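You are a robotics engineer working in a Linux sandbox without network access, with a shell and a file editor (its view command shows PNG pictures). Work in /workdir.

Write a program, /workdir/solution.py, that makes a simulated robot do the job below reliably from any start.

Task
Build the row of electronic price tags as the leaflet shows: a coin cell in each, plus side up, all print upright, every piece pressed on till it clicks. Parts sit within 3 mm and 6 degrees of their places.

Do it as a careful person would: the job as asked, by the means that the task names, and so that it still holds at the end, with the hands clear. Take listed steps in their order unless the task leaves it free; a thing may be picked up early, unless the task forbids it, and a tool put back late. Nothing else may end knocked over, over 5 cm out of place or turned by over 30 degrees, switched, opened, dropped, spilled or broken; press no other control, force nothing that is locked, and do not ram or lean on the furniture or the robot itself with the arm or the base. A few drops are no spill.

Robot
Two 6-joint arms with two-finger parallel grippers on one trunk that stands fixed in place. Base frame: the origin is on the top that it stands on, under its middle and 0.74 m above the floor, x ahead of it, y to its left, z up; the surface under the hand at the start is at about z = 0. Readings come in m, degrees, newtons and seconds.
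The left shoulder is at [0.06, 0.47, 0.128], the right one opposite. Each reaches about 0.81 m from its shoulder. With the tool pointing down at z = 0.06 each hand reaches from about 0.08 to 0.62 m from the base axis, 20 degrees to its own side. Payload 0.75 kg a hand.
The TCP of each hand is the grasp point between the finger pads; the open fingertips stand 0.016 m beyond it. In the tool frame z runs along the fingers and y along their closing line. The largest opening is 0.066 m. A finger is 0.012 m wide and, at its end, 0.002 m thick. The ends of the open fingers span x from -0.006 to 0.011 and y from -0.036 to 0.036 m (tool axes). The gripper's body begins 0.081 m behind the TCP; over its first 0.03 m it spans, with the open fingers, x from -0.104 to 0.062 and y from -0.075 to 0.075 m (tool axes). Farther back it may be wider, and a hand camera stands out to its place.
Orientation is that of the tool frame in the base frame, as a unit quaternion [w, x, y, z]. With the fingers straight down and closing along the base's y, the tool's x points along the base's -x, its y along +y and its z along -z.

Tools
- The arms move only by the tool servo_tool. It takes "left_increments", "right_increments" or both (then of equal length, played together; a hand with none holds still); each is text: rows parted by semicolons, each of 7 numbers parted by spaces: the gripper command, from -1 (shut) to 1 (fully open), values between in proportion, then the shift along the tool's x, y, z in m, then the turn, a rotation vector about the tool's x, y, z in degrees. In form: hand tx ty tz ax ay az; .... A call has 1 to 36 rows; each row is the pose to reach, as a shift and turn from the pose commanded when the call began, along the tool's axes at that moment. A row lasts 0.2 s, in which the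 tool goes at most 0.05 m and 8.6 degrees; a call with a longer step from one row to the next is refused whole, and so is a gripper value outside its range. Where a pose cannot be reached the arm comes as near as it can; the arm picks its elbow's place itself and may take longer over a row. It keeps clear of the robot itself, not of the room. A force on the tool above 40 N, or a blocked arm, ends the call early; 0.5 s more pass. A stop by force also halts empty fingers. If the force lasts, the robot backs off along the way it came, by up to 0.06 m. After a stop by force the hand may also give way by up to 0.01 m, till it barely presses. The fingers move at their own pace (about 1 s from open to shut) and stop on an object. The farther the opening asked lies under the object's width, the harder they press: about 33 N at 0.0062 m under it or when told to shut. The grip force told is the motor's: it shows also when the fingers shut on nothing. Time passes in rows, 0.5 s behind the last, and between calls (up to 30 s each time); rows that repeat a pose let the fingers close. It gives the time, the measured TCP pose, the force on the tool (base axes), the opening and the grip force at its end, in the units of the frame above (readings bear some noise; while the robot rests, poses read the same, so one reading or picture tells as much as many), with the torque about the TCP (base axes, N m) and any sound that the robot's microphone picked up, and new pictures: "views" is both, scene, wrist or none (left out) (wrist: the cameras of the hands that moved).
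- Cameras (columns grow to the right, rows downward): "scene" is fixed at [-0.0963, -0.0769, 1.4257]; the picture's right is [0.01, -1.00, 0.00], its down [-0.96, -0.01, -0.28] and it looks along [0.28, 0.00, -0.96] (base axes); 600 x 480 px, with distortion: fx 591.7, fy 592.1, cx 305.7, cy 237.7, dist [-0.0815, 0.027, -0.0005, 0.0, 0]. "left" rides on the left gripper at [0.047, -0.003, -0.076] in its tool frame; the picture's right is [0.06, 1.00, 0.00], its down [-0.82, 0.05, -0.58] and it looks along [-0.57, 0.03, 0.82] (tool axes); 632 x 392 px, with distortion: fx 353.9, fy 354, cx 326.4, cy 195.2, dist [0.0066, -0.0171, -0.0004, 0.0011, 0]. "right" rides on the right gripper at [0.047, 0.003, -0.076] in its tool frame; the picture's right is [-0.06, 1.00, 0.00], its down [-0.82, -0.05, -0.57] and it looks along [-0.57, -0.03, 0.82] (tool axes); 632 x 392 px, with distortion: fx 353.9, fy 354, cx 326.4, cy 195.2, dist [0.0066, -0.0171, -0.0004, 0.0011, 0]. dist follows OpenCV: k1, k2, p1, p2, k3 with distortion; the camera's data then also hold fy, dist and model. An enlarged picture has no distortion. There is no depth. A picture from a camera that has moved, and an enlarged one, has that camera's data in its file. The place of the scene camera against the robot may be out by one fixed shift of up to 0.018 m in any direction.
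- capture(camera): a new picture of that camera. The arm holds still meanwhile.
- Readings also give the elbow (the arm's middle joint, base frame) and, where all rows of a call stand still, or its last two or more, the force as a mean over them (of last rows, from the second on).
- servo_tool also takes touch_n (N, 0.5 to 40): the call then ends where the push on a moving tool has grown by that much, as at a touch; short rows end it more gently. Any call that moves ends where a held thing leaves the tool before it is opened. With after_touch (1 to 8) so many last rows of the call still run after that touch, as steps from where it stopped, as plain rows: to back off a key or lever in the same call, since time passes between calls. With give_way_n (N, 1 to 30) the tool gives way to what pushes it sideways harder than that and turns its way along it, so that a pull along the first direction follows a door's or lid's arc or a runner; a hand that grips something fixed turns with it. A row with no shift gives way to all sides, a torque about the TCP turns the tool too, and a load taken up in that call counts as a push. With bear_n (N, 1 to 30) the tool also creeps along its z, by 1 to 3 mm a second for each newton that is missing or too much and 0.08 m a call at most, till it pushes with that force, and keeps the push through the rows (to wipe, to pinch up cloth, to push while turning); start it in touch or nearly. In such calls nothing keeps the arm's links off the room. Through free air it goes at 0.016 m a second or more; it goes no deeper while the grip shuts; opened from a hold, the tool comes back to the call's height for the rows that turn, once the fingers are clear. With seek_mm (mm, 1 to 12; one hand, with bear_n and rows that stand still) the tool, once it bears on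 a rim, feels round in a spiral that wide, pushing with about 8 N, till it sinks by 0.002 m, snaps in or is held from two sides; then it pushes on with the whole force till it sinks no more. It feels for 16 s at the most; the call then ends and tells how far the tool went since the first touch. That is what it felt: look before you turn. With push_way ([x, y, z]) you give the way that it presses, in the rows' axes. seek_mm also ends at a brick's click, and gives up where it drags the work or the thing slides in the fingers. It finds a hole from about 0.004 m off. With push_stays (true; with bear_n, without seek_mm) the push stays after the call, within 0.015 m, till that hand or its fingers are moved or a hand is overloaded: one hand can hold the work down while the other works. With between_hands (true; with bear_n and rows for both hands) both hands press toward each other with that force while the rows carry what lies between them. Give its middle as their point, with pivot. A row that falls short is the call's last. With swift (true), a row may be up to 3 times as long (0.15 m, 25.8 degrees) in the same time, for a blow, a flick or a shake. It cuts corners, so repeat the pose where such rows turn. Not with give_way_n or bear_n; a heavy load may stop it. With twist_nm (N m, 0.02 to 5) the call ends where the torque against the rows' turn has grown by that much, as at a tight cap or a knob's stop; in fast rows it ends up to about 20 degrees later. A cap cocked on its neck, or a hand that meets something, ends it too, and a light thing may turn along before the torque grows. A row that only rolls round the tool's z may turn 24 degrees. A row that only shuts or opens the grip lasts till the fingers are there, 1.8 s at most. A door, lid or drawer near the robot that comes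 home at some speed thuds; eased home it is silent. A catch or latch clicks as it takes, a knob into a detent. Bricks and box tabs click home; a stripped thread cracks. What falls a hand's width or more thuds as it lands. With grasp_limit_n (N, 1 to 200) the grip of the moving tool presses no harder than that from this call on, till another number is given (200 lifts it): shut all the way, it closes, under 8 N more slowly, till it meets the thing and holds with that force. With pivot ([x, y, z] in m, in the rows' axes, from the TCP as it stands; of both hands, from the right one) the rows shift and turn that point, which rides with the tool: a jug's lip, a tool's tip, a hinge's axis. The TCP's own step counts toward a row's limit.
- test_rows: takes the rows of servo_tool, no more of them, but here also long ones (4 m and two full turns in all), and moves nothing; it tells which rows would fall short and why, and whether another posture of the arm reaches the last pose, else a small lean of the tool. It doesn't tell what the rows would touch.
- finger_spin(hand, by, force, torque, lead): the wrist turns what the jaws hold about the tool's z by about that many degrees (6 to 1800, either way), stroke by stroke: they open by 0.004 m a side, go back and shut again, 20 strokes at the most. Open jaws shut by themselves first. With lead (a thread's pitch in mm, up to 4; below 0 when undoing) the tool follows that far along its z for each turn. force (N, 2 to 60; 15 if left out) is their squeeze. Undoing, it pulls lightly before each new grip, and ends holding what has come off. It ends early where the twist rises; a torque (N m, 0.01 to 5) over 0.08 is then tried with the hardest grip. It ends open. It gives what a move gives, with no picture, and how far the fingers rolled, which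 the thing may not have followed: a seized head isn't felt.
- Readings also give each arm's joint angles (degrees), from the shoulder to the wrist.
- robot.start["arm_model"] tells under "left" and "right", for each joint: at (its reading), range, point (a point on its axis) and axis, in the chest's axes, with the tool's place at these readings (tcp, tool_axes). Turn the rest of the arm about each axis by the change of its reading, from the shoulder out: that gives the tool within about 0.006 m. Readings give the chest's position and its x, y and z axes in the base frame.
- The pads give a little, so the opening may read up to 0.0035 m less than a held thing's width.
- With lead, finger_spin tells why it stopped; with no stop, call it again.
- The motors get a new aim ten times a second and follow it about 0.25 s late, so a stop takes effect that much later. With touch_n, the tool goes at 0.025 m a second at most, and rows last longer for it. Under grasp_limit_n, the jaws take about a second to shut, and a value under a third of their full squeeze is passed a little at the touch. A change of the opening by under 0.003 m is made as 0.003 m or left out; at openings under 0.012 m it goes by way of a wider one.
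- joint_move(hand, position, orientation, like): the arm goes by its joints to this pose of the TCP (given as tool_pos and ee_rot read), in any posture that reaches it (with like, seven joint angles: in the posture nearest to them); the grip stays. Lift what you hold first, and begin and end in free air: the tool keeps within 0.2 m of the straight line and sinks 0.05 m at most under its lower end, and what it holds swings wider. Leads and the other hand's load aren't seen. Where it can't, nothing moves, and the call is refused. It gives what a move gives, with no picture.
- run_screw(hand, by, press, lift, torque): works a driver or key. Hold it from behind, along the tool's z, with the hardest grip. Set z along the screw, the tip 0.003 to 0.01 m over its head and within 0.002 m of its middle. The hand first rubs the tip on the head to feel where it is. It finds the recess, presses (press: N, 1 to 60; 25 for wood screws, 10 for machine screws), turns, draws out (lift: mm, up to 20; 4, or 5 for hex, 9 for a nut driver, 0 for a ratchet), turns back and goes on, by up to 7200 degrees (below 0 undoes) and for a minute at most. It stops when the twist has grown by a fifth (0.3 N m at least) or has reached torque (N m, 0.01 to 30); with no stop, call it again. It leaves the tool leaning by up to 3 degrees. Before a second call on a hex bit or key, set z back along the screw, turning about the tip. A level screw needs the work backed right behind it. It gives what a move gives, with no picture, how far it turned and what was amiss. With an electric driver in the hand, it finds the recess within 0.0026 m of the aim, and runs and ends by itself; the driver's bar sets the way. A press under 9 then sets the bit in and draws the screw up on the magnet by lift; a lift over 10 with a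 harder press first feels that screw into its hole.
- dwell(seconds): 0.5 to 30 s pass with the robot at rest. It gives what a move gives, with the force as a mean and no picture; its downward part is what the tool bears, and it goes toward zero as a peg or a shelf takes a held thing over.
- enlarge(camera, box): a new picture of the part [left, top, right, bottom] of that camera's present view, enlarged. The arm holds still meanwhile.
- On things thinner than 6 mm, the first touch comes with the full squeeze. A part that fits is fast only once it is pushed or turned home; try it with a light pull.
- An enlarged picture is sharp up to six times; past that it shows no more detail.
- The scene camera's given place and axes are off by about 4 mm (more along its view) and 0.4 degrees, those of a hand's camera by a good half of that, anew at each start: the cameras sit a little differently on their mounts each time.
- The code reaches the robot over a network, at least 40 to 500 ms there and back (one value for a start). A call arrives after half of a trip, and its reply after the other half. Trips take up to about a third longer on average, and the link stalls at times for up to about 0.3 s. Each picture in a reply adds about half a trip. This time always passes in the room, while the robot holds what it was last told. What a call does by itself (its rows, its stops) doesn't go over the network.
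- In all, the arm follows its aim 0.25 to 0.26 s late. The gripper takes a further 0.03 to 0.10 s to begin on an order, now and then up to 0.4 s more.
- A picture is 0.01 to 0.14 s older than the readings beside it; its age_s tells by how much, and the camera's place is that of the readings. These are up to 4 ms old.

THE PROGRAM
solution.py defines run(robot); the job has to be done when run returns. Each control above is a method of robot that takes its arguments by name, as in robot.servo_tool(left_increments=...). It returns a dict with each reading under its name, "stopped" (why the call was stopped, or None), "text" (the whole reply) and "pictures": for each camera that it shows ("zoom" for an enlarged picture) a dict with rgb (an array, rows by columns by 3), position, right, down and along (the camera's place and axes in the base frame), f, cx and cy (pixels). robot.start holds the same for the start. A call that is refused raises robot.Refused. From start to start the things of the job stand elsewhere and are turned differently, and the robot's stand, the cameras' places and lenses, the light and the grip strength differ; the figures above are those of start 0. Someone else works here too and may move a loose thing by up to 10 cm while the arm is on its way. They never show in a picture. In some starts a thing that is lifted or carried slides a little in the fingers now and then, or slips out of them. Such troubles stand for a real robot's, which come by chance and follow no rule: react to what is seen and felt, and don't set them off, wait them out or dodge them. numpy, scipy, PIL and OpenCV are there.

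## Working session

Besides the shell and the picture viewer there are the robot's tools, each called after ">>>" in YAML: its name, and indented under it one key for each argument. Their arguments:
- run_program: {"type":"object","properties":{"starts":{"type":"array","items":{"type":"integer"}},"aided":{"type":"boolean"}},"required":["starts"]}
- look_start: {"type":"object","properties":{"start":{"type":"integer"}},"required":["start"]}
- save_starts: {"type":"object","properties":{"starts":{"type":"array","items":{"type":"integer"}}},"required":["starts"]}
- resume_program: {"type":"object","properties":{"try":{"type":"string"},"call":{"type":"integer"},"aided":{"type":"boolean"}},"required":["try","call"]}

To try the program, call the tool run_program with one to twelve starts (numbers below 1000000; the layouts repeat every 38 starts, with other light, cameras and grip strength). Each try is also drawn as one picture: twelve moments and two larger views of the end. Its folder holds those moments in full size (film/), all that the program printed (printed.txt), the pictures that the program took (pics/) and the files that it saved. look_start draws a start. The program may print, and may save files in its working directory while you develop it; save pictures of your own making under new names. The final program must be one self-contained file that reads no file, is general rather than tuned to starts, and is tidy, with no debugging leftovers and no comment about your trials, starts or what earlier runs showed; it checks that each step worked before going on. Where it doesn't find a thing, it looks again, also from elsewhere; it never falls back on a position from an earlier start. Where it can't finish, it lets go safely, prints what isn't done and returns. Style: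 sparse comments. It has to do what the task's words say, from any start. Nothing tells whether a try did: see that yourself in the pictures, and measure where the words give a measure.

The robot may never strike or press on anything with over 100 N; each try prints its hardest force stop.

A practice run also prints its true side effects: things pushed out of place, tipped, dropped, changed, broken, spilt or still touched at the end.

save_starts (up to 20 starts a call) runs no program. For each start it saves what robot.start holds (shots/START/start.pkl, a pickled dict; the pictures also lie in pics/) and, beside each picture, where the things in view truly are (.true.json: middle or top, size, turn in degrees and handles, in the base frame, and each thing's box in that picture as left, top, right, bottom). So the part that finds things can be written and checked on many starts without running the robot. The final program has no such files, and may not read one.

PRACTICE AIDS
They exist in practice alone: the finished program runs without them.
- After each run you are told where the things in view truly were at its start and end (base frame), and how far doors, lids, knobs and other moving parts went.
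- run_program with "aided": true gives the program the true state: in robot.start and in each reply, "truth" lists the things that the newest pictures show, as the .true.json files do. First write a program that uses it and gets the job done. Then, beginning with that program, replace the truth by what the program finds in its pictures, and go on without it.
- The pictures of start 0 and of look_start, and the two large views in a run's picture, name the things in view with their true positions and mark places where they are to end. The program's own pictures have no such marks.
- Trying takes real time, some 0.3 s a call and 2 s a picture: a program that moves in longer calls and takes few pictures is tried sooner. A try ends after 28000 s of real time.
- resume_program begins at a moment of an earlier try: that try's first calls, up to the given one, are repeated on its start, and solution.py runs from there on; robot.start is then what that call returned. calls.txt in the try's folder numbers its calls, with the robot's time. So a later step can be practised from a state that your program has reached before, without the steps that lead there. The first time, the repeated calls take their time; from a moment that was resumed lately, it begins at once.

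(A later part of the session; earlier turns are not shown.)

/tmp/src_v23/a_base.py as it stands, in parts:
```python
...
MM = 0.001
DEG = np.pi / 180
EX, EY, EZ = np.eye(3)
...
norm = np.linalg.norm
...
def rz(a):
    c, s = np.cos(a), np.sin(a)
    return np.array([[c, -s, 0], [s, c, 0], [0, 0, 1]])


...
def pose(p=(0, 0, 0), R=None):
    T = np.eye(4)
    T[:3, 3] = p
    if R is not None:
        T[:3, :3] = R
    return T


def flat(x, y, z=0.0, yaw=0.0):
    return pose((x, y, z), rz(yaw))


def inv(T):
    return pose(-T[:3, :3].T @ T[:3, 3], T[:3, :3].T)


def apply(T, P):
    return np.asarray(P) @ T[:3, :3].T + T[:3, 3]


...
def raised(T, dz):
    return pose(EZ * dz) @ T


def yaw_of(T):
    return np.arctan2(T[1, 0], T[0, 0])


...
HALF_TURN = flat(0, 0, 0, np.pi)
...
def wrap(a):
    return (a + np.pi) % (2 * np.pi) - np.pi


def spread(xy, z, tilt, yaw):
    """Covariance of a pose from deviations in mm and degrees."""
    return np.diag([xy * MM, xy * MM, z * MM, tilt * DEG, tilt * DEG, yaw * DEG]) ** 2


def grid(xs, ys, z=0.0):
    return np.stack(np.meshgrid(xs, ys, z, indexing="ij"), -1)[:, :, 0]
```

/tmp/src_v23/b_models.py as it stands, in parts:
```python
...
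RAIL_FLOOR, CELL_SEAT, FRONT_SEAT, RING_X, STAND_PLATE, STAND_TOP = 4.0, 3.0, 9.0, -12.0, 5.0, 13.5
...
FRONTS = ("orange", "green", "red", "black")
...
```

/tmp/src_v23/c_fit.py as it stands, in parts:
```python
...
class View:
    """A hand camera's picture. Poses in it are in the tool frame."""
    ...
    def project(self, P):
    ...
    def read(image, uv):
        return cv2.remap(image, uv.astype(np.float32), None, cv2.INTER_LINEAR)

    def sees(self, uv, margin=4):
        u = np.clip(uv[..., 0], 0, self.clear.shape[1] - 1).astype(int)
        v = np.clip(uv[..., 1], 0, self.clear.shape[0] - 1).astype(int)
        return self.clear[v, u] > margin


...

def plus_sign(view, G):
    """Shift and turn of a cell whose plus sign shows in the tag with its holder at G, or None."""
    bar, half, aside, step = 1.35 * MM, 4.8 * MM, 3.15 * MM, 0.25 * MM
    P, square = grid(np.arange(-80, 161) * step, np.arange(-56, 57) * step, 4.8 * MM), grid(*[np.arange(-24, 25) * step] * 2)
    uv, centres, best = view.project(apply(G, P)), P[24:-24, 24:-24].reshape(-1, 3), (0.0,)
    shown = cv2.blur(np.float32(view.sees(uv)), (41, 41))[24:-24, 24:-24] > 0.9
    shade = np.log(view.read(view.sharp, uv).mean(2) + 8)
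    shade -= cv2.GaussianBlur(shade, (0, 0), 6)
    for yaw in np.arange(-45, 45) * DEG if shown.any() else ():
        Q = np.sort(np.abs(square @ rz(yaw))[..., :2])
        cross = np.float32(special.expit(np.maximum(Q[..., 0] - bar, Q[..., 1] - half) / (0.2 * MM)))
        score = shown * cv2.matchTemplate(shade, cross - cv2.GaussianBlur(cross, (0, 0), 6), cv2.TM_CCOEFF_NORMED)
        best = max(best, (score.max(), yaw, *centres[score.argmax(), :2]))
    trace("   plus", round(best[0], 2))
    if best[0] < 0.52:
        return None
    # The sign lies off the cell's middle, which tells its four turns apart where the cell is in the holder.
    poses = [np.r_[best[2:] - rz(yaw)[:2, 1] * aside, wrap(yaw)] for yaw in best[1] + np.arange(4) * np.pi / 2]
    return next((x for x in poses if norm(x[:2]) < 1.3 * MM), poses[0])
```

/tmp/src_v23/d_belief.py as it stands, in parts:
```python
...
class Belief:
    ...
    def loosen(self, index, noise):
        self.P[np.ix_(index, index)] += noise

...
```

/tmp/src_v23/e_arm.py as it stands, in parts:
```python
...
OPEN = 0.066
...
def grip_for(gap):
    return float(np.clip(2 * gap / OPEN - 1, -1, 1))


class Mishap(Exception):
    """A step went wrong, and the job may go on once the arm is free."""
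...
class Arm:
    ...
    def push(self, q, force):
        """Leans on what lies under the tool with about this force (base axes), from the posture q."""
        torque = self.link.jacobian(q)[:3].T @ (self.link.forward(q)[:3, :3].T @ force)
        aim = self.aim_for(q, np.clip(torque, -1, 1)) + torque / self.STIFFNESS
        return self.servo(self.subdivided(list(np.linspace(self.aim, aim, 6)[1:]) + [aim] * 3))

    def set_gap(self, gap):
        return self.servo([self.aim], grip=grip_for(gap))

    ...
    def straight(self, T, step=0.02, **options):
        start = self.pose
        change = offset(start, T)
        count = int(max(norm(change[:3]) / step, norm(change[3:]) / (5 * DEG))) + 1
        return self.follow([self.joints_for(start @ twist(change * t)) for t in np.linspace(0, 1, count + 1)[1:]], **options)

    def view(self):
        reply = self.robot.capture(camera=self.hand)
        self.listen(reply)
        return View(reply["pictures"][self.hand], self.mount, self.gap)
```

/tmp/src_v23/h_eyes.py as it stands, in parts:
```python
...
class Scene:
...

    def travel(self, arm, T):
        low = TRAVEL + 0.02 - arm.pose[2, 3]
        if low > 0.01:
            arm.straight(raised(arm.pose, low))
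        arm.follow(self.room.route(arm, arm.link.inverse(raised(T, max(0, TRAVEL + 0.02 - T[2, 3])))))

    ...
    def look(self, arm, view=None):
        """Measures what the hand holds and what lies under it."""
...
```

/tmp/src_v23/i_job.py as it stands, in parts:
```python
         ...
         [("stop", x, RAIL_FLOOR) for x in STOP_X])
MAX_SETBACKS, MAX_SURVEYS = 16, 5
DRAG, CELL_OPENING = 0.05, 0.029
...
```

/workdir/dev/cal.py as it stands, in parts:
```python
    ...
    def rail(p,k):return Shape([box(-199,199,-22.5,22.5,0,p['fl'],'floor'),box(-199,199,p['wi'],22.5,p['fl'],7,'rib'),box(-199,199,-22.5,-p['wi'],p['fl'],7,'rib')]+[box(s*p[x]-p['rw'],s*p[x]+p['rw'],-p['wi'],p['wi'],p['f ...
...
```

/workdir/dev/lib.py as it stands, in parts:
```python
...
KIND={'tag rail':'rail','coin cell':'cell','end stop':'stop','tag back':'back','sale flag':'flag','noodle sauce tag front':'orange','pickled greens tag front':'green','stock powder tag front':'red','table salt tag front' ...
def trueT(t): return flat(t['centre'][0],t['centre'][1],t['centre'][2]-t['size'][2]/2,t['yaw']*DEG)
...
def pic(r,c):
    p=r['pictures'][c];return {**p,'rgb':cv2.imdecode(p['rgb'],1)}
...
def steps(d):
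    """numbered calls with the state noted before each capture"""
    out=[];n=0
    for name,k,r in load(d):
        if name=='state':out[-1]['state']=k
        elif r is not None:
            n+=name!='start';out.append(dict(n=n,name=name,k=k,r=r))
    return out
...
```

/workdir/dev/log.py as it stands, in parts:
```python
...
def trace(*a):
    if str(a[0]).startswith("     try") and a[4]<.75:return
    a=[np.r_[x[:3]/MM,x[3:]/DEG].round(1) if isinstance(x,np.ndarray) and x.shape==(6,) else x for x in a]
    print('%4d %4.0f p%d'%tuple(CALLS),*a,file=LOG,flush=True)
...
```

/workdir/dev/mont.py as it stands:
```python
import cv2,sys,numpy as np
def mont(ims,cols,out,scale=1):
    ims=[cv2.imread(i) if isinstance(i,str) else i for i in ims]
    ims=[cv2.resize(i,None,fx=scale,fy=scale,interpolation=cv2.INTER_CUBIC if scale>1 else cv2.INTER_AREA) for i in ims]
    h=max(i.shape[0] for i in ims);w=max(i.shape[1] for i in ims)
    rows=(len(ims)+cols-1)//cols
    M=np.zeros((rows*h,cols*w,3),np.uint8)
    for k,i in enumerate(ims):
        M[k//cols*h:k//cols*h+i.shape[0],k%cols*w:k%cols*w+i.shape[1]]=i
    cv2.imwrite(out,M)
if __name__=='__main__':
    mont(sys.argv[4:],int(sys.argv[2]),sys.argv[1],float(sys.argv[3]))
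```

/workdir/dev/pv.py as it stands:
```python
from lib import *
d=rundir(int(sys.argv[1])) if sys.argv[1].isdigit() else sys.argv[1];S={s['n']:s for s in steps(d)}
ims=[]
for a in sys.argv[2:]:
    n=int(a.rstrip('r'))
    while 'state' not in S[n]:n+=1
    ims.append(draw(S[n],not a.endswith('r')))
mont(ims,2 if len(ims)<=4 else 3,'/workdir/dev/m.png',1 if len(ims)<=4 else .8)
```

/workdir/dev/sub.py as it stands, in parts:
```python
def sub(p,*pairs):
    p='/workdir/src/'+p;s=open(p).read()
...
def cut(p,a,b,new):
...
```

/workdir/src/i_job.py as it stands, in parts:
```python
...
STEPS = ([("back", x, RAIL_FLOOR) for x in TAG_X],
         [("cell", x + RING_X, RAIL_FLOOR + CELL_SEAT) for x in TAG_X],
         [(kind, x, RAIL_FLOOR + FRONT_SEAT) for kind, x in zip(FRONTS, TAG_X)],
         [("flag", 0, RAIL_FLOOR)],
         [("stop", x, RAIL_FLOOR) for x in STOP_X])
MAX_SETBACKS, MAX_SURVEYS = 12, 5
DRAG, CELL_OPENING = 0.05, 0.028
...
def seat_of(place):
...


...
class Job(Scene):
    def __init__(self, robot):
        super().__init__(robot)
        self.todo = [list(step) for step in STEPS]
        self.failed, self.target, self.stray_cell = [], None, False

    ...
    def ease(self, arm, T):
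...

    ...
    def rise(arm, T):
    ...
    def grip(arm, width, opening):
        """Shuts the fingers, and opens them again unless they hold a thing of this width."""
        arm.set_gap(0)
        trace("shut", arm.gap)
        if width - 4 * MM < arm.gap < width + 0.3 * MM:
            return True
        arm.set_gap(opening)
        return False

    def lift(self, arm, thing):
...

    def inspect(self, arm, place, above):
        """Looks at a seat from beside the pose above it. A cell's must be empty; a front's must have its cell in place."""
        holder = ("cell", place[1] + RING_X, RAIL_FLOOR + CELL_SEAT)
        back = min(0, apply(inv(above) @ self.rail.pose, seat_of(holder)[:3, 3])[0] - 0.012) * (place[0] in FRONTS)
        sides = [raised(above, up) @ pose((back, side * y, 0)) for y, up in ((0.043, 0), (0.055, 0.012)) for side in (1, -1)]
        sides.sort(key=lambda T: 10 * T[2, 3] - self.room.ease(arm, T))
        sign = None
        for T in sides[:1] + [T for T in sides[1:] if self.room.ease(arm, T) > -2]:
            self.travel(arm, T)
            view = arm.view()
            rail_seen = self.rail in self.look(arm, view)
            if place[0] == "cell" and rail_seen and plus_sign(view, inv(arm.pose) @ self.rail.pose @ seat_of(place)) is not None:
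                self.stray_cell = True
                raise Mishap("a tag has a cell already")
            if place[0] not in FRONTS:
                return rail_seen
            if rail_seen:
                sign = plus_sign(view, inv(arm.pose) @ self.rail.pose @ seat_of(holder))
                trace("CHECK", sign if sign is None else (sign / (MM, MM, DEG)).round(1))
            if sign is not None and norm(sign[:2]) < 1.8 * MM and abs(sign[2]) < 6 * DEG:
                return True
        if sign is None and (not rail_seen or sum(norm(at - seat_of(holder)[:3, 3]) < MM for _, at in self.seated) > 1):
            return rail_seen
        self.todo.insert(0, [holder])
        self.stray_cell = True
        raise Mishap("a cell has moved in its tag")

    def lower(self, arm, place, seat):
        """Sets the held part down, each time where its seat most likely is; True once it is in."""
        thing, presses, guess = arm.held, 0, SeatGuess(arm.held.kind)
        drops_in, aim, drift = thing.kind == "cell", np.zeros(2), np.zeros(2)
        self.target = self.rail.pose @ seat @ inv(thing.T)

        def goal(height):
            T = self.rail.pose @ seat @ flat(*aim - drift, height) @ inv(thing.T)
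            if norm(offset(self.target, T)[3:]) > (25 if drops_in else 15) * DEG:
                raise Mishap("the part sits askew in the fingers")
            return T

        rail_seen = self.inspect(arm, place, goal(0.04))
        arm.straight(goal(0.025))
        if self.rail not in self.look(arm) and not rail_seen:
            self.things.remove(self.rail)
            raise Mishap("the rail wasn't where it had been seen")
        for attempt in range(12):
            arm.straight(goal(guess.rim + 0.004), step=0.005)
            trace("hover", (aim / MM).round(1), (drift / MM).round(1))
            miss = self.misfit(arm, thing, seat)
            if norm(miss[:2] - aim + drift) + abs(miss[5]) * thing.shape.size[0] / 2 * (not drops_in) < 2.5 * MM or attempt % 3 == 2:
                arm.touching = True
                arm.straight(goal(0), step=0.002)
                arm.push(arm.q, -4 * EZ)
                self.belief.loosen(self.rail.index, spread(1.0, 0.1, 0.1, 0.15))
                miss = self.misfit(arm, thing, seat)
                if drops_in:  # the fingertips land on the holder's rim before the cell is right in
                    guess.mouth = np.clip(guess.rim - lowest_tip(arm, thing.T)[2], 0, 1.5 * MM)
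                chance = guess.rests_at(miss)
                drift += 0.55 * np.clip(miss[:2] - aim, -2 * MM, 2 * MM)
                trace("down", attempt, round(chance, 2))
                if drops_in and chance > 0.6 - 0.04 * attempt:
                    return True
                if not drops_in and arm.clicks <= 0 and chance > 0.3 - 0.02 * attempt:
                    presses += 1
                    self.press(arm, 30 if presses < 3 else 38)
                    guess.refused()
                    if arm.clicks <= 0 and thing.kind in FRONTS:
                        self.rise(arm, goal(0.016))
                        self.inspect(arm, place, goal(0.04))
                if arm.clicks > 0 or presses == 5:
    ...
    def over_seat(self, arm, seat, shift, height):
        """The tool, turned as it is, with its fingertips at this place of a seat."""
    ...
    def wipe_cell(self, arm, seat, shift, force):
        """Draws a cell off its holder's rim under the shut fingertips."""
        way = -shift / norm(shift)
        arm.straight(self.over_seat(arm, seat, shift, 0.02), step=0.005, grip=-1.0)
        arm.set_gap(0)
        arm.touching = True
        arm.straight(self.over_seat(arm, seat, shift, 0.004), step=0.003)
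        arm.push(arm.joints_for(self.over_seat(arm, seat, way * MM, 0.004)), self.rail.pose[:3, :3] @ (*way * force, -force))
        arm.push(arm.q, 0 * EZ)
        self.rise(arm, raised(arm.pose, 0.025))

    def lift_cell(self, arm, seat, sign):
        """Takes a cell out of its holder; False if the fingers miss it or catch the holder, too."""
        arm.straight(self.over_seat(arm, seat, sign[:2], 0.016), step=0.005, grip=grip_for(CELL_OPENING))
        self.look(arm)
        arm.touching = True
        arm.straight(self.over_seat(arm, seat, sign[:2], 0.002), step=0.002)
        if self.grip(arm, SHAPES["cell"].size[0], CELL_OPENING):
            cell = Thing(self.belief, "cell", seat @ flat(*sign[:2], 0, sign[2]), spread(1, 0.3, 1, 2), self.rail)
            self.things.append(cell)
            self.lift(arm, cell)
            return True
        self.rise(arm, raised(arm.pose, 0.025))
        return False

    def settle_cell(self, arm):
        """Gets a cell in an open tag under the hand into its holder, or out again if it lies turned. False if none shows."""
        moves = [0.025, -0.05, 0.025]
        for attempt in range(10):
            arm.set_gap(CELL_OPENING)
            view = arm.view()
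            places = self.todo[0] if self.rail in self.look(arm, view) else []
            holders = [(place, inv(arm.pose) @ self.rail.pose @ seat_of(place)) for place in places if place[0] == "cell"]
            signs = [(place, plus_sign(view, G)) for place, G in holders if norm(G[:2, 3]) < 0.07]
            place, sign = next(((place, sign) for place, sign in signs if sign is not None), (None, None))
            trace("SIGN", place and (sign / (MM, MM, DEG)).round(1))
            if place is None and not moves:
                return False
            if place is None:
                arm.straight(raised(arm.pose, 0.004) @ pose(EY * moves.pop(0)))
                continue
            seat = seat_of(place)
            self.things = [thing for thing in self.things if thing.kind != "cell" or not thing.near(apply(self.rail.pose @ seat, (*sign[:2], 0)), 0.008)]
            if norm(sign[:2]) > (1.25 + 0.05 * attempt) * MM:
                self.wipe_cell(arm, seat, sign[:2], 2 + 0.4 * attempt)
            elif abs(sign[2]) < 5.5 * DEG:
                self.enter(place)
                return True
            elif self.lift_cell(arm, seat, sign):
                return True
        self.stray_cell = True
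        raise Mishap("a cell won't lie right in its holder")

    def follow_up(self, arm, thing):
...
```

```bash
cd /workdir; sed -n '/^ 845 .*PLAN/,/^ 960 /p' runs/025_start24/log.txt | grep -E "  miss|down" | cut -c1-4,16-120 | sed -n '22,40p'; cd dev; python3 pv.py ../runs/025_start1 550r 556r 586r 670r 891r 1043r; cp m.png m2.png; python3 pv.py ../runs/025_start24 872 878 900r 940r
```

```text
 924  miss cell [-0.4 -0.7  6.9 -0.2  0.1  0.1] True True true -0.6 1.1 6 yaw -1 tilt 1
 927  miss cell [ 0.9 -0.4  2.4  0.2 -0.3  0.3] True True true 0.5 1.9 2 yaw -1 tilt 1
 927down 7 0.05
 930  miss cell [-0.4 -0.6  7.5  0.1  0.   0.1] True True true -0.6 1.1 7 yaw -1 tilt 1
 933  miss cell [-0.8 -1.6  2.6  0.   0.  -0.2] True True true -0.8 0.1 2 yaw -1 tilt 1
 933down 8 0.01
 936  miss cell [-0.9 -0.1  8.1 -0.  -0.  -0.1] True True true -0.6 1.1 7 yaw -1 tilt 1
 939  miss cell [-0.7 -0.5  2.6  0.3 -0.4 -0.1] True True true -0.8 0.1 2 yaw -1 tilt 1
 939down 9 0.02
 942  miss cell [-3.2  0.   6.8  0.1 -0.  -0.2] True True true -3.6 1.6 6 yaw -1 tilt 1
 945  miss cell [-1.3  0.6  2.5  0.6 -0.7 -0. ] True True true -1.5 2.3 2 yaw -1 tilt 1
 945down 10 0.02
 948  miss cell [ 1.4 -1.2  7.  -0.2 -0.2  0. ] True True true 0.2 -0.0 6 yaw -1 tilt 0
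 951  miss cell [ 1.9  0.1  2.3  0.4 -0.   0.3] True True true 1.5 1.8 2 yaw -1 tilt 0
 951down 11 0.03
```

View /workdir/dev/m2.png

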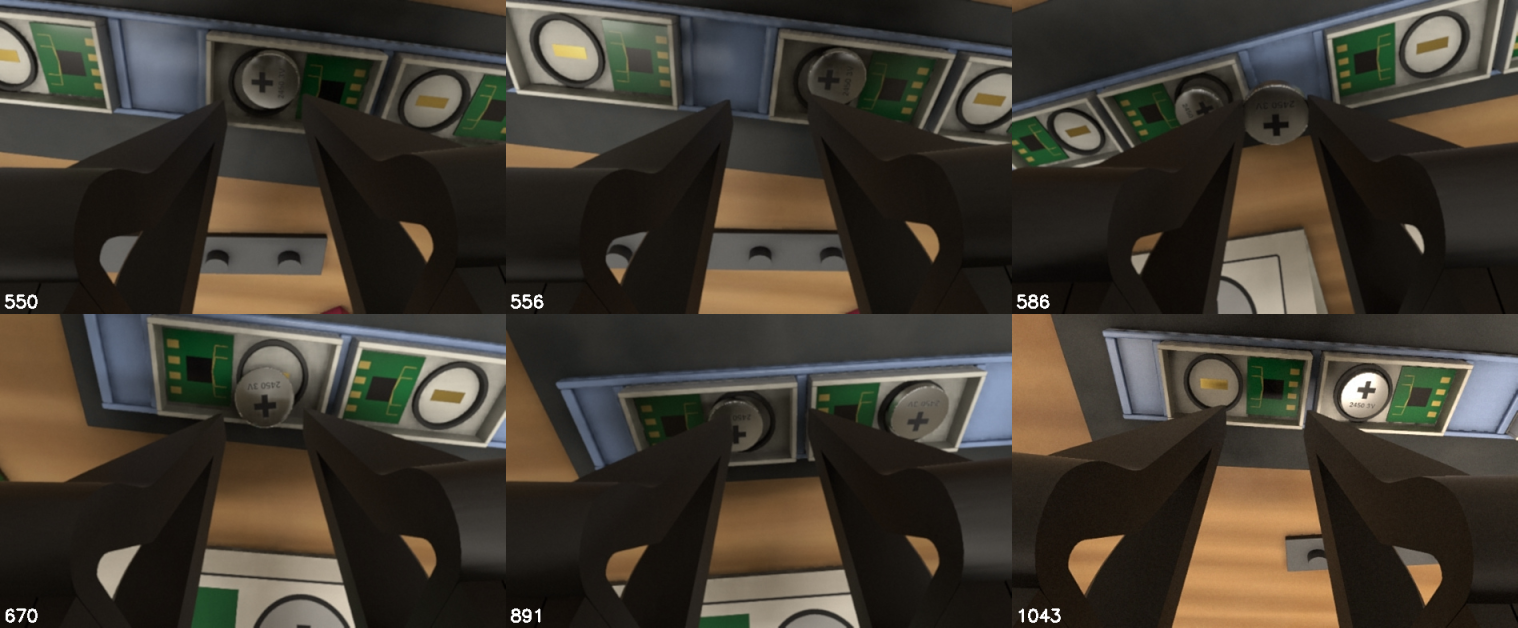

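View /workdir/dev/m.png

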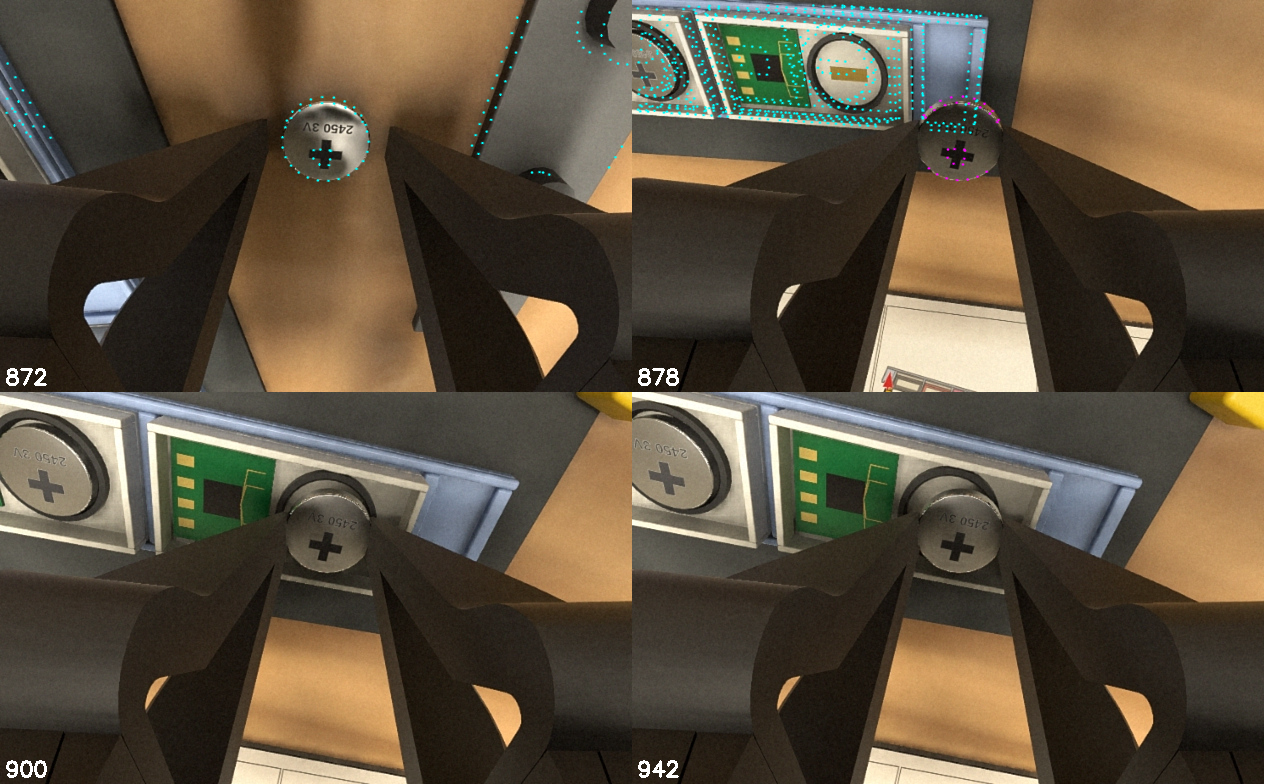

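```bash
cd /workdir/dev; cat t25.py; cat > t32.py <<'E'
from lib import *
"""gold contact + quarter turn choice on recorded views"""
def warmth(view,G):
    uv=view.project(apply(G,grid(np.linspace(-5.5,5.5,9)*MM,np.array([-6.5,-1,1,6.5])*MM)))
    if not view.sees(uv).all():return None
    rgb=np.log(view.read(view.sharp,uv)+8);w=rgb[...,0]-rgb[...,2]
    return np.percentile(w[:,1:3],20)-np.median(w[:,::3])
def rim(view,G,x):
    a=np.arange(48)*np.pi/24;r=np.arange(10.8,13.5,.4)*MM
    P=np.stack([x[0]+np.outer(np.cos(a),r),x[1]+np.outer(np.sin(a),r),4.8*MM+0*np.outer(a,r)],-1)
    uv=view.project(apply(G,P));s=np.log(view.read(view.sharp,uv).mean(2)+8)
    return np.tanh(4*np.abs(s[:,2:]-s[:,:-2]).max(1))[view.sees(uv).all(1)].mean()
W=[];Q=[]
for run in sys.argv[1:]:
  for s in steps('../runs/'+run):
    st=s.get('state');tr=s['r'].get('truth',[])
    if not st:continue
    R=[t for t in tr if t['name']=='tag rail'];E=[t[1] for t in st['things'] if t[0]=='rail']
    if not R:continue
    B=trueT(R[0]);B=B@HALF_TURN if B[1,0]>0 else B
    loc=lambda n:[(apply(inv(B),t['centre']),t) for t in tr if KIND.get(t['name']) in n]
    v=None
    for pl in STEPS[1]:
        G=inv(st['pose'])@E[0]@seat_of(pl);x=pl[1]*MM
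        if norm(G[:2,3])>.07 or not .035<G[2,3]<.085:continue
        if not any(abs(p[0]-x-.012)<.003 and abs(p[1])<.003 and p[2]<.011 for p,t in loc(['back'])) or any(abs(p[0]-x-.012)<.03 and abs(p[1])<.03 for p,t in loc(FRONTS)):continue
        held=any(t[2] for t in st['things'])
        if held and abs(G[1,3])<.035:continue
        v=v or View(pic(s['r'],st['hand']),st['mount'],st['gap'])
        c=[(p-(x,0,0),t) for p,t in loc(['cell']) if abs(p[0]-x)<.03 and abs(p[1])<.02 and p[2]<.02]
        w=warmth(v,G);W.append((bool(c),w,run,s['n']))
        if len(c)==1 and run>'024':
            sg=plus_sign(v,G)
            if sg is None:continue
            m=sg[:2]+rz(sg[2])[:2,1]*3.15*MM;H=[np.r_[m-rz(y)[:2,1]*3.15*MM,wrap(y)] for y in sg[2]+np.arange(4)*np.pi/2]
            ty=c[0][1]['yaw']*DEG-yaw_of(B);k=np.argmin([abs(wrap(h[2]-ty)) for h in H]);sc=[rim(v,G,h) for h in H]
            Q.append((k==0,np.argmax(sc)==k,run,s['n'],k,np.round(sc,2),(H[k]/(MM,MM,DEG)).round()))
for o in(False,True):
    w=np.array([x[1] for x in W if x[0]==o and x[1] is not None]);print('occupied',o,len(w),'hidden',sum(x[0]==o and x[1] is None for x in W),np.percentile(w,[0,2,10,50,90,98,100]).round(2))
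print([(x[2],x[3],round(float(x[1]),2)) for x in W if x[1] is not None and(x[1]>.2)==x[0]][:30])
print(len(Q),sum(q[0] for q in Q),sum(q[1] for q in Q))
for q in Q:
    if not(q[0] and q[1]):print(*q)
E
python3 t32.py 025_start1 025_start24 024_start24 023_start10 023_start5 023_start31 023_start7 2>&1 | cut -c1-900 | tail -40
```

```text
from lib import *
import lib
def tr_(*a):
    global SC;SC=a[1]
lib.trace=tr_
full,empty=[],[]
for run in sys.argv[1:]:
    S=steps('../runs/'+run);shape=SHAPES['rail']
    for k,x,z in STEPS[0]:shape=shape.with_part(k,np.array([x,0,z])*MM)
    for s in S:
        if 'state' not in s or s['n']<170:continue
        st=s['state'];rail=[t[1] for t in st['things'] if t[0]=='rail'][0];tr=s['r']['truth'];R=[t for t in tr if t['name']=='tag rail']
        held=[t for t in st['things'] if t[2]];loc=apply(inv(rail),st['pose'][:3,3])
        if not R or abs(loc[1])>.06 or loc[2]>.1 or held and abs(loc[1])<.025:continue
        v=View(pic(s['r'],st['hand']),st['mount'],st['gap']);f=Fit(v,shape,inv(st['pose'])@rail,spread(.1,.1,.1,.1),spread(2,1.5,1,1))
        if f.quality<.6:continue
        B=trueT(R[0]);B=B@HALF_TURN if B[1,0]>0 else B
        for k,x,z in STEPS[1]:
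            G=f.T@flat(x*MM,0,z*MM)
            if norm(G[:2,3])>.07:continue
            near=lambda name:[t for t in tr if name in t['name'] and norm(apply(inv(B),t['centre'])[:2]-(x*MM+.012,0))<.03 and t['centre'][2]<.03]
            if near('front'):continue
            r=plus_sign(v,G);c=near('coin cell')
            if not c:empty.append(SC);continue
            full.append(SC);p=apply(inv(B),c[0]['centre'])[:2]/MM-(x,0);y=wrap(c[0]['yaw']*DEG-yaw_of(B))/DEG
            if r is None or norm(r[:2])>1.2*MM or abs(r[2])>4*DEG or norm(p)>2:print(run,s['n'],held and held[0][0],SC,r if r is None else (r/(MM,MM,DEG)).round(1),'true',p.round(),round(y))
print(len(full),np.sort(full)[:12]);print(len(empty),np.sort(empty)[::-1][:12])
occupied False 111 hidden 5 [-0.2  -0.12  0.04  0.59  0.71  0.75  0.8 ]
occupied True 174 hidden 23 [-0.57 -0.2  -0.11 -0.03  0.04  0.1   0.82]
[('025_start1', 434, 0.19), ('025_start1', 486, -0.01), ('025_start1', 519, 0.17), ('025_start1', 715, 0.15), ('025_start1', 940, 0.04), ('025_start1', 995, -0.2), ('025_start1', 1024, -0.13), ('025_start1', 1040, -0.07), ('025_start1', 1082, 0.03), ('025_start1', 1124, 0.07), ('025_start24', 205, 0.06), ('025_start24', 220, 0.15), ('025_start24', 372, 0.03), ('025_start24', 467, 0.82), ('025_start24', 513, -0.01), ('025_start24', 552, -0.01), ('025_start24', 983, -0.19), ('024_start24', 372, 0.15), ('023_start10', 327, 0.04), ('023_start10', 425, -0.03), ('023_start5', 193, 0.16), ('023_start7', 208, -0.1), ('023_start7', 292, 0.13), ('023_start7', 554, 0.33), ('023_start7', 782, 0.7)]
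120 115 120
False True 025_start1 207 1 [0.73 0.95 0.54 0.63] [ 4. -1. 11.]
False True 025_start1 526 1 [0.56 0.96 0.46 0.49] [13. -4. 95.]
False True 025_start1 534 1 [0.62 0.94 0.64 0.63] [ 5.  2. 97.]
False True 025_start1 542 1 [0.68 0.95 0.73 0.74] [ 1.  3. 95.]
False True 025_start24 559 1 [0.74 0.93 0.73 0.77] [  2.  -3. -12.]
```

```bash
cd /workdir/dev; python3 pv.py ../runs/025_start1 995r 1040r 1082r 940r 519r 1024r
```

```text
(no output)
```

View /workdir/dev/m.png

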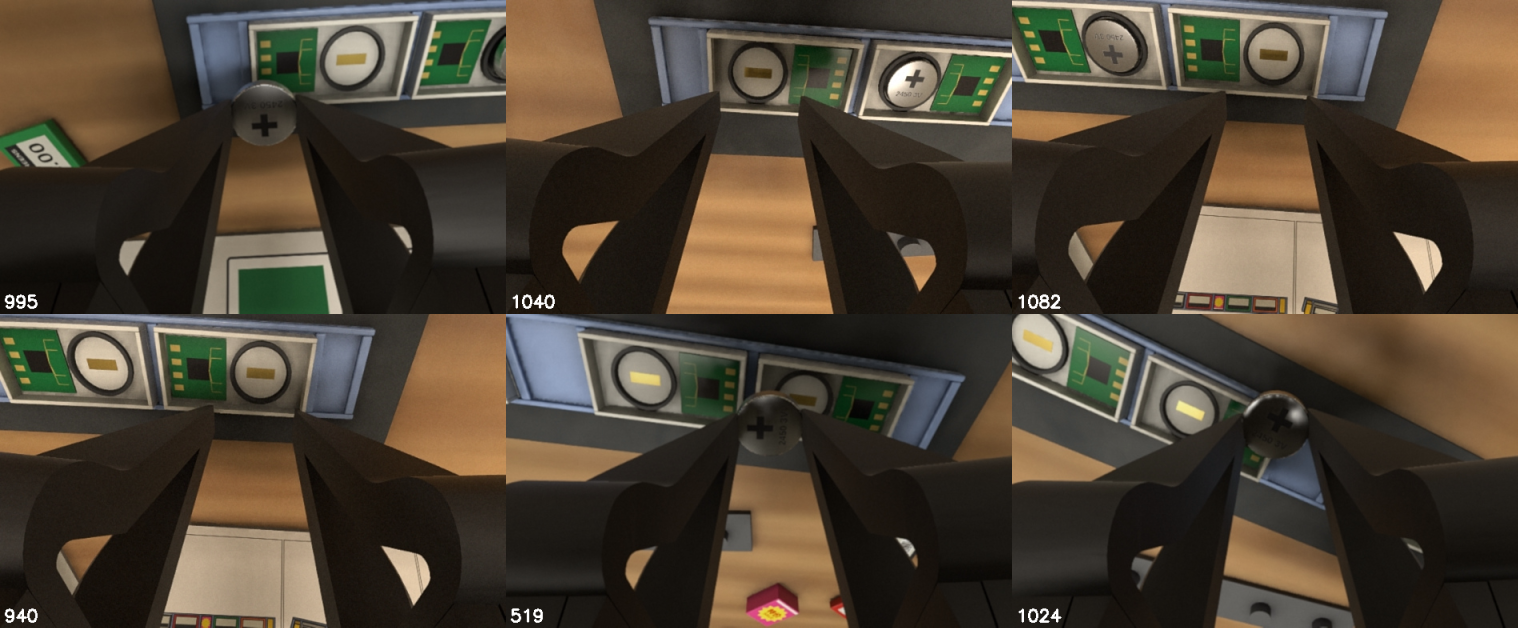

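```bash
cd /workdir/dev; cat > _e.py <<'E'
from sub import *
cut('c_fit.py','def plus_sign(',None,'''def holder_is_empty(view, G):
    """Whether the gold contact shows on the white floor of the holder at G."""
    uv = view.project(apply(G, grid(np.linspace(-5, 5, 9) * MM, np.array([-6.5, -1, 1, 6.5]) * MM)))
    logs = np.log(view.read(view.sharp, uv) + 8)
    warmth = logs[..., 0] - logs[..., 2]
    return view.sees(uv).all() and np.percentile(warmth[:, 1:3], 20) - np.median(warmth[:, ::3]) > 0.25


def roundness(view, G):
    """How well a cell's outline shows round the origin of G."""
    uv = view.project(apply(G, np.array([np.outer(np.arange(10.8, 13.5, 0.4) * MM, rz(a)[:, 0]) for a in np.arange(48) * np.pi / 24])))
    shade = np.log(view.read(view.sharp, uv).mean(2) + 8)
    return np.sum(np.tanh(4 * np.abs(shade[:, 2:] - shade[:, :-2]).max(1)) * view.sees(uv).all(1))


def plus_sign(view, G):
    """Shift and turn of a cell whose plus sign shows in the tag with its holder at G, or None."""
    bar, half, aside, top, step = 1.35 * MM, 4.8 * MM, 3.15 * MM, 4.8 * MM, 0.25 * MM
    P, square = grid(np.arange(-96, 161) * step, np.arange(-96, 97) * step, top), grid(*[np.arange(-24, 25) * step] * 2)
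    uv, centres, best = view.project(apply(G, P)), P[24:-24, 24:-24].reshape(-1, 3), (0.0,)
    shown = cv2.blur(np.float32(view.sees(uv)), (41, 41))[24:-24, 24:-24] > 0.9
    shade = np.log(view.read(view.sharp, uv).mean(2) + 8)
    shade -= cv2.GaussianBlur(shade, (0, 0), 6)
    for yaw in np.arange(-45, 45) * DEG if shown.any() else ():
        Q = np.sort(np.abs(square @ rz(yaw))[..., :2])
        cross = np.float32(special.expit(np.maximum(Q[..., 0] - bar, Q[..., 1] - half) / (0.2 * MM)))
        score = shown * cv2.matchTemplate(shade, cross - cv2.GaussianBlur(cross, (0, 0), 6), cv2.TM_CCOEFF_NORMED)
        best = max(best, (score.max(), yaw, *centres[score.argmax(), :2]))
    trace("   plus", round(best[0], 2))
    if best[0] < 0.52:
        return None
    # The sign lies off the cell's middle, which tells its four turns apart.
    poses = [np.r_[best[2:] - rz(yaw)[:2, 1] * aside, wrap(yaw)] for yaw in best[1] + np.arange(4) * np.pi / 2]
    return max(poses, key=lambda x: roundness(view, G @ flat(x[0], x[1], top)))
''')
cut('i_job.py','    def inspect(','    def lower(','''    def lose_rail(self):
        self.things.remove(self.rail)
        raise Mishap("the rail wasn't where it had been seen")

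    def inspect(self, arm, place, above):
        """Looks at a seat from beside the pose above it. A cell's must be empty; a front's must have its cell in place."""
        is_front = place[0] in FRONTS
        holder = ("cell", place[1] + RING_X * is_front, RAIL_FLOOR + CELL_SEAT)
        back = min(0, apply(inv(above) @ self.rail.pose, seat_of(holder)[:3, 3])[0] - 0.012) * is_front
        sides = [raised(above, up) @ pose((back, side * y, 0)) for y, up in ((0.043, 0), (0.055, 0.012)) for side in (1, -1)]
        sides.sort(key=lambda T: 10 * T[2, 3] - self.room.ease(arm, T))
        signs = []
        for T in sides[:1] + [T for T in sides[1:] if self.room.ease(arm, T) > -2]:
            self.travel(arm, T)
            view = arm.view()
            if self.rail not in self.look(arm, view):
                continue
            if not is_front and place != holder:
                return
            G = inv(arm.pose) @ self.rail.pose @ seat_of(holder)
            sign = plus_sign(view, G)
            signs.append(sign)
            trace("CHECK", sign if sign is None else (sign / (MM, MM, DEG)).round(1), holder_is_empty(view, G))
            if sign is None and not is_front and holder_is_empty(view, G):
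                return
            if sign is not None and is_front and norm(sign[:2]) < 1.8 * MM and abs(sign[2]) < 6.5 * DEG:
                return
        if not signs:
            self.lose_rail()
        if self.doubted.count(holder) < 1 + 2 * any(sign is not None for sign in signs):
            self.doubted.append(holder)
            self.todo[:0] = [[holder]] * is_front
            self.stray_cell = True
            raise Mishap("a cell has moved in its tag" if is_front else "a tag isn't empty")

''')
sub('i_job.py',
('self.failed, self.target, self.stray_cell = [], None, False','self.failed, self.doubted, self.target, self.stray_cell = [], [], None, False'),
('''        rail_seen = self.inspect(arm, place, goal(0.04))
        arm.straight(goal(0.025))
        if self.rail not in self.look(arm) and not rail_seen:
            self.things.remove(self.rail)
            raise Mishap("the rail wasn't where it had been seen")
''','''        self.inspect(arm, place, goal(0.04))
        arm.straight(goal(0.025))
        self.look(arm)
'''),
('''                if drops_in and chance > 0.6 - 0.04 * attempt:
''','''                if drops_in and (chance > 0.6 - 0.04 * attempt or norm(miss[:2]) < (0.3 + 0.15 * attempt) * MM):
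'''),
('''        arm.push(arm.q, 0 * EZ)
        self.rise(arm, raised(arm.pose, 0.025))
''','''        arm.push(arm.q, 0 * EZ)
'''),
('''            return True
        self.rise(arm, raised(arm.pose, 0.025))
        return False
''','''        return arm.held is not None
'''),
('''        moves = [0.025, -0.05, 0.025]
        for attempt in range(10):
            arm.set_gap(CELL_OPENING)
            view = arm.view()
            places = self.todo[0] if self.rail in self.look(arm, view) else []
''','''        moves = [0.02, -0.04]
        for attempt in range(10):
            arm.set_gap(OPEN)
            view = arm.view()
            places = self.todo[0] if self.rail in self.look(arm, view) else []
'''),
('''            if place is None and not moves:
                return False
            if place is None:
                arm.straight(raised(arm.pose, 0.004) @ pose(EY * moves.pop(0)))
                continue
''','''            if place is None and moves:
                arm.straight(raised(arm.pose, 0.008) @ pose(EY * moves.pop(0)))
                continue
            if not places:
                self.stray_cell = True
                self.lose_rail()
            if place is None:
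                return False
'''),
('2 + 0.4 * attempt)','min(3.2 + 0.5 * attempt, 6))'),
('''            elif self.lift_cell(arm, seat, sign):
                return True
''','''            elif self.lift_cell(arm, seat, sign):
                return True
            self.rise(arm, self.over_seat(arm, seat, (0, 0), 0.03))
            self.belief.loosen(self.rail.index, spread(3, 0.2, 0.2, 0.7))
'''),
('''        arm.straight(self.over_seat(arm, seat, shift, 0.02), step=0.005, grip=-1.0)
        arm.set_gap(0)
''','''        arm.set_gap(0)
        arm.straight(self.over_seat(arm, seat, shift, 0.02), step=0.005)
'''),
('''        arm.straight(self.over_seat(arm, seat, sign[:2], 0.016), step=0.005, grip=grip_for(CELL_OPENING))
''','''        arm.set_gap(CELL_OPENING)
        arm.straight(self.over_seat(arm, seat, sign[:2], 0.016), step=0.005)
'''),
)
E
python3 _e.py; cd ..; dev/build.sh dev/log.py dev/rec.py; sed -n '/def over_seat/,/def enter/p' src/i_job.py
```

```text
1874 solution.py
    def over_seat(self, arm, seat, shift, height):
        """The tool, turned as it is, with its fingertips at this place of a seat."""
        return pose(apply(self.rail.pose @ seat, (*shift, height)), arm.pose[:3, :3]) @ pose(-TIP)

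    def wipe_cell(self, arm, seat, shift, force):
        """Draws a cell off its holder's rim under the shut fingertips."""
        way = -shift / norm(shift)
        arm.set_gap(0)
        arm.straight(self.over_seat(arm, seat, shift, 0.02), step=0.005)
        arm.touching = True
        arm.straight(self.over_seat(arm, seat, shift, 0.004), step=0.003)
        arm.push(arm.joints_for(self.over_seat(arm, seat, way * MM, 0.004)), self.rail.pose[:3, :3] @ (*way * force, -force))
        arm.push(arm.q, 0 * EZ)

    def lift_cell(self, arm, seat, sign):
        """Takes a cell out of its holder; False if the fingers miss it or catch the holder, too."""
        arm.set_gap(CELL_OPENING)
        arm.straight(self.over_seat(arm, seat, sign[:2], 0.016), step=0.005)
        self.look(arm)
        arm.touching = True
        arm.straight(self.over_seat(arm, seat, sign[:2], 0.002), step=0.002)
        if self.grip(arm, SHAPES["cell"].size[0], CELL_OPENING):
            cell = Thing(self.belief, "cell", seat @ flat(*sign[:2], 0, sign[2]), spread(1, 0.3, 1, 2), self.rail)
            self.things.append(cell)
            self.lift(arm, cell)
        return arm.held is not None

    def settle_cell(self, arm):
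        """Gets a cell in an open tag under the hand into its holder, or out again if it lies turned. False if none shows."""
        moves = [0.02, -0.04]
        for attempt in range(10):
            arm.set_gap(OPEN)
            view = arm.view()
            places = self.todo[0] if self.rail in self.look(arm, view) else []
            holders = [(place, inv(arm.pose) @ self.rail.pose @ seat_of(place)) for place in places if place[0] == "cell"]
            signs = [(place, plus_sign(view, G)) for place, G in holders if norm(G[:2, 3]) < 0.07]
            place, sign = next(((place, sign) for place, sign in signs if sign is not None), (None, None))
            trace("SIGN", place and (sign / (MM, MM, DEG)).round(1))
            if place is None and moves:
                arm.straight(raised(arm.pose, 0.008) @ pose(EY * moves.pop(0)))
                continue
            if not places:
                self.stray_cell = True
                self.lose_rail()
            if place is None:
                return False
            seat = seat_of(place)
            self.things = [thing for thing in self.things if thing.kind != "cell" or not thing.near(apply(self.rail.pose @ seat, (*sign[:2], 0)), 0.008)]
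            if norm(sign[:2]) > (1.25 + 0.05 * attempt) * MM:
                self.wipe_cell(arm, seat, sign[:2], min(3.2 + 0.5 * attempt, 6))
            elif abs(sign[2]) < 5.5 * DEG:
                self.enter(place)
                return True
            elif self.lift_cell(arm, seat, sign):
                return True
            self.rise(arm, self.over_seat(arm, seat, (0, 0), 0.03))
            self.belief.loosen(self.rail.index, spread(3, 0.2, 0.2, 0.7))
        self.stray_cell = True
        raise Mishap("a cell won't lie right in its holder")

    def follow_up(self, arm, thing):
        """Looks where a part that has left the hand lies."""
        if thing.kind == "cell" and self.rail.near(thing.pose[:3, 3], 0.01):
            self.things.remove(thing)
            if self.settle_cell(arm):
                return
            self.things.append(thing)
        if thing not in self.look(arm):
            self.lose(arm, thing)

    def search_tags(self):
        """Looks into the open tags for a stray cell; True if one was seen to."""
        self.stray_cell = False
        for place in self.todo[0]:
            _, arm, G = max(self.puts("cell", seat_of(place)), key=first)
            self.approach(arm, self.rail.pose @ seat_of(place) @ G, CELL_OPENING)
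            if self.settle_cell(arm):
                return True
        return False

    def enter(self, place):
```

```bash
cd /workdir/dev; cat > _e.py <<'E'
from sub import *
sub('h_eyes.py',
('''    def travel(self''','''    def forget(self, thing):
        self.things = [other for other in self.things if other is not thing]

    def travel(self'''),
('''                self.things.remove(thing)
            else:''','''                self.forget(thing)
            else:'''),
('''        self.things.remove(thing)
        kinds''','''        self.forget(thing)
        kinds'''))
s=open('/workdir/src/i_job.py').read().replace('self.things.remove(','self.forget(').replace('MAX_SETBACKS, MAX_SURVEYS = 12, 5','MAX_SETBACKS, MAX_SURVEYS = 16, 5');open('/workdir/src/i_job.py','w').write(s)
E
python3 _e.py; cd ..; dev/build.sh dev/log.py dev/rec.py; python3 -m pyflakes solution.py 2>/dev/null | head; df -h /workdir | tail -1; du -sh runs
```

```text
1877 solution.py
/dev/vda        252G  5.0G   77G   7% /
3.3G	runs
```

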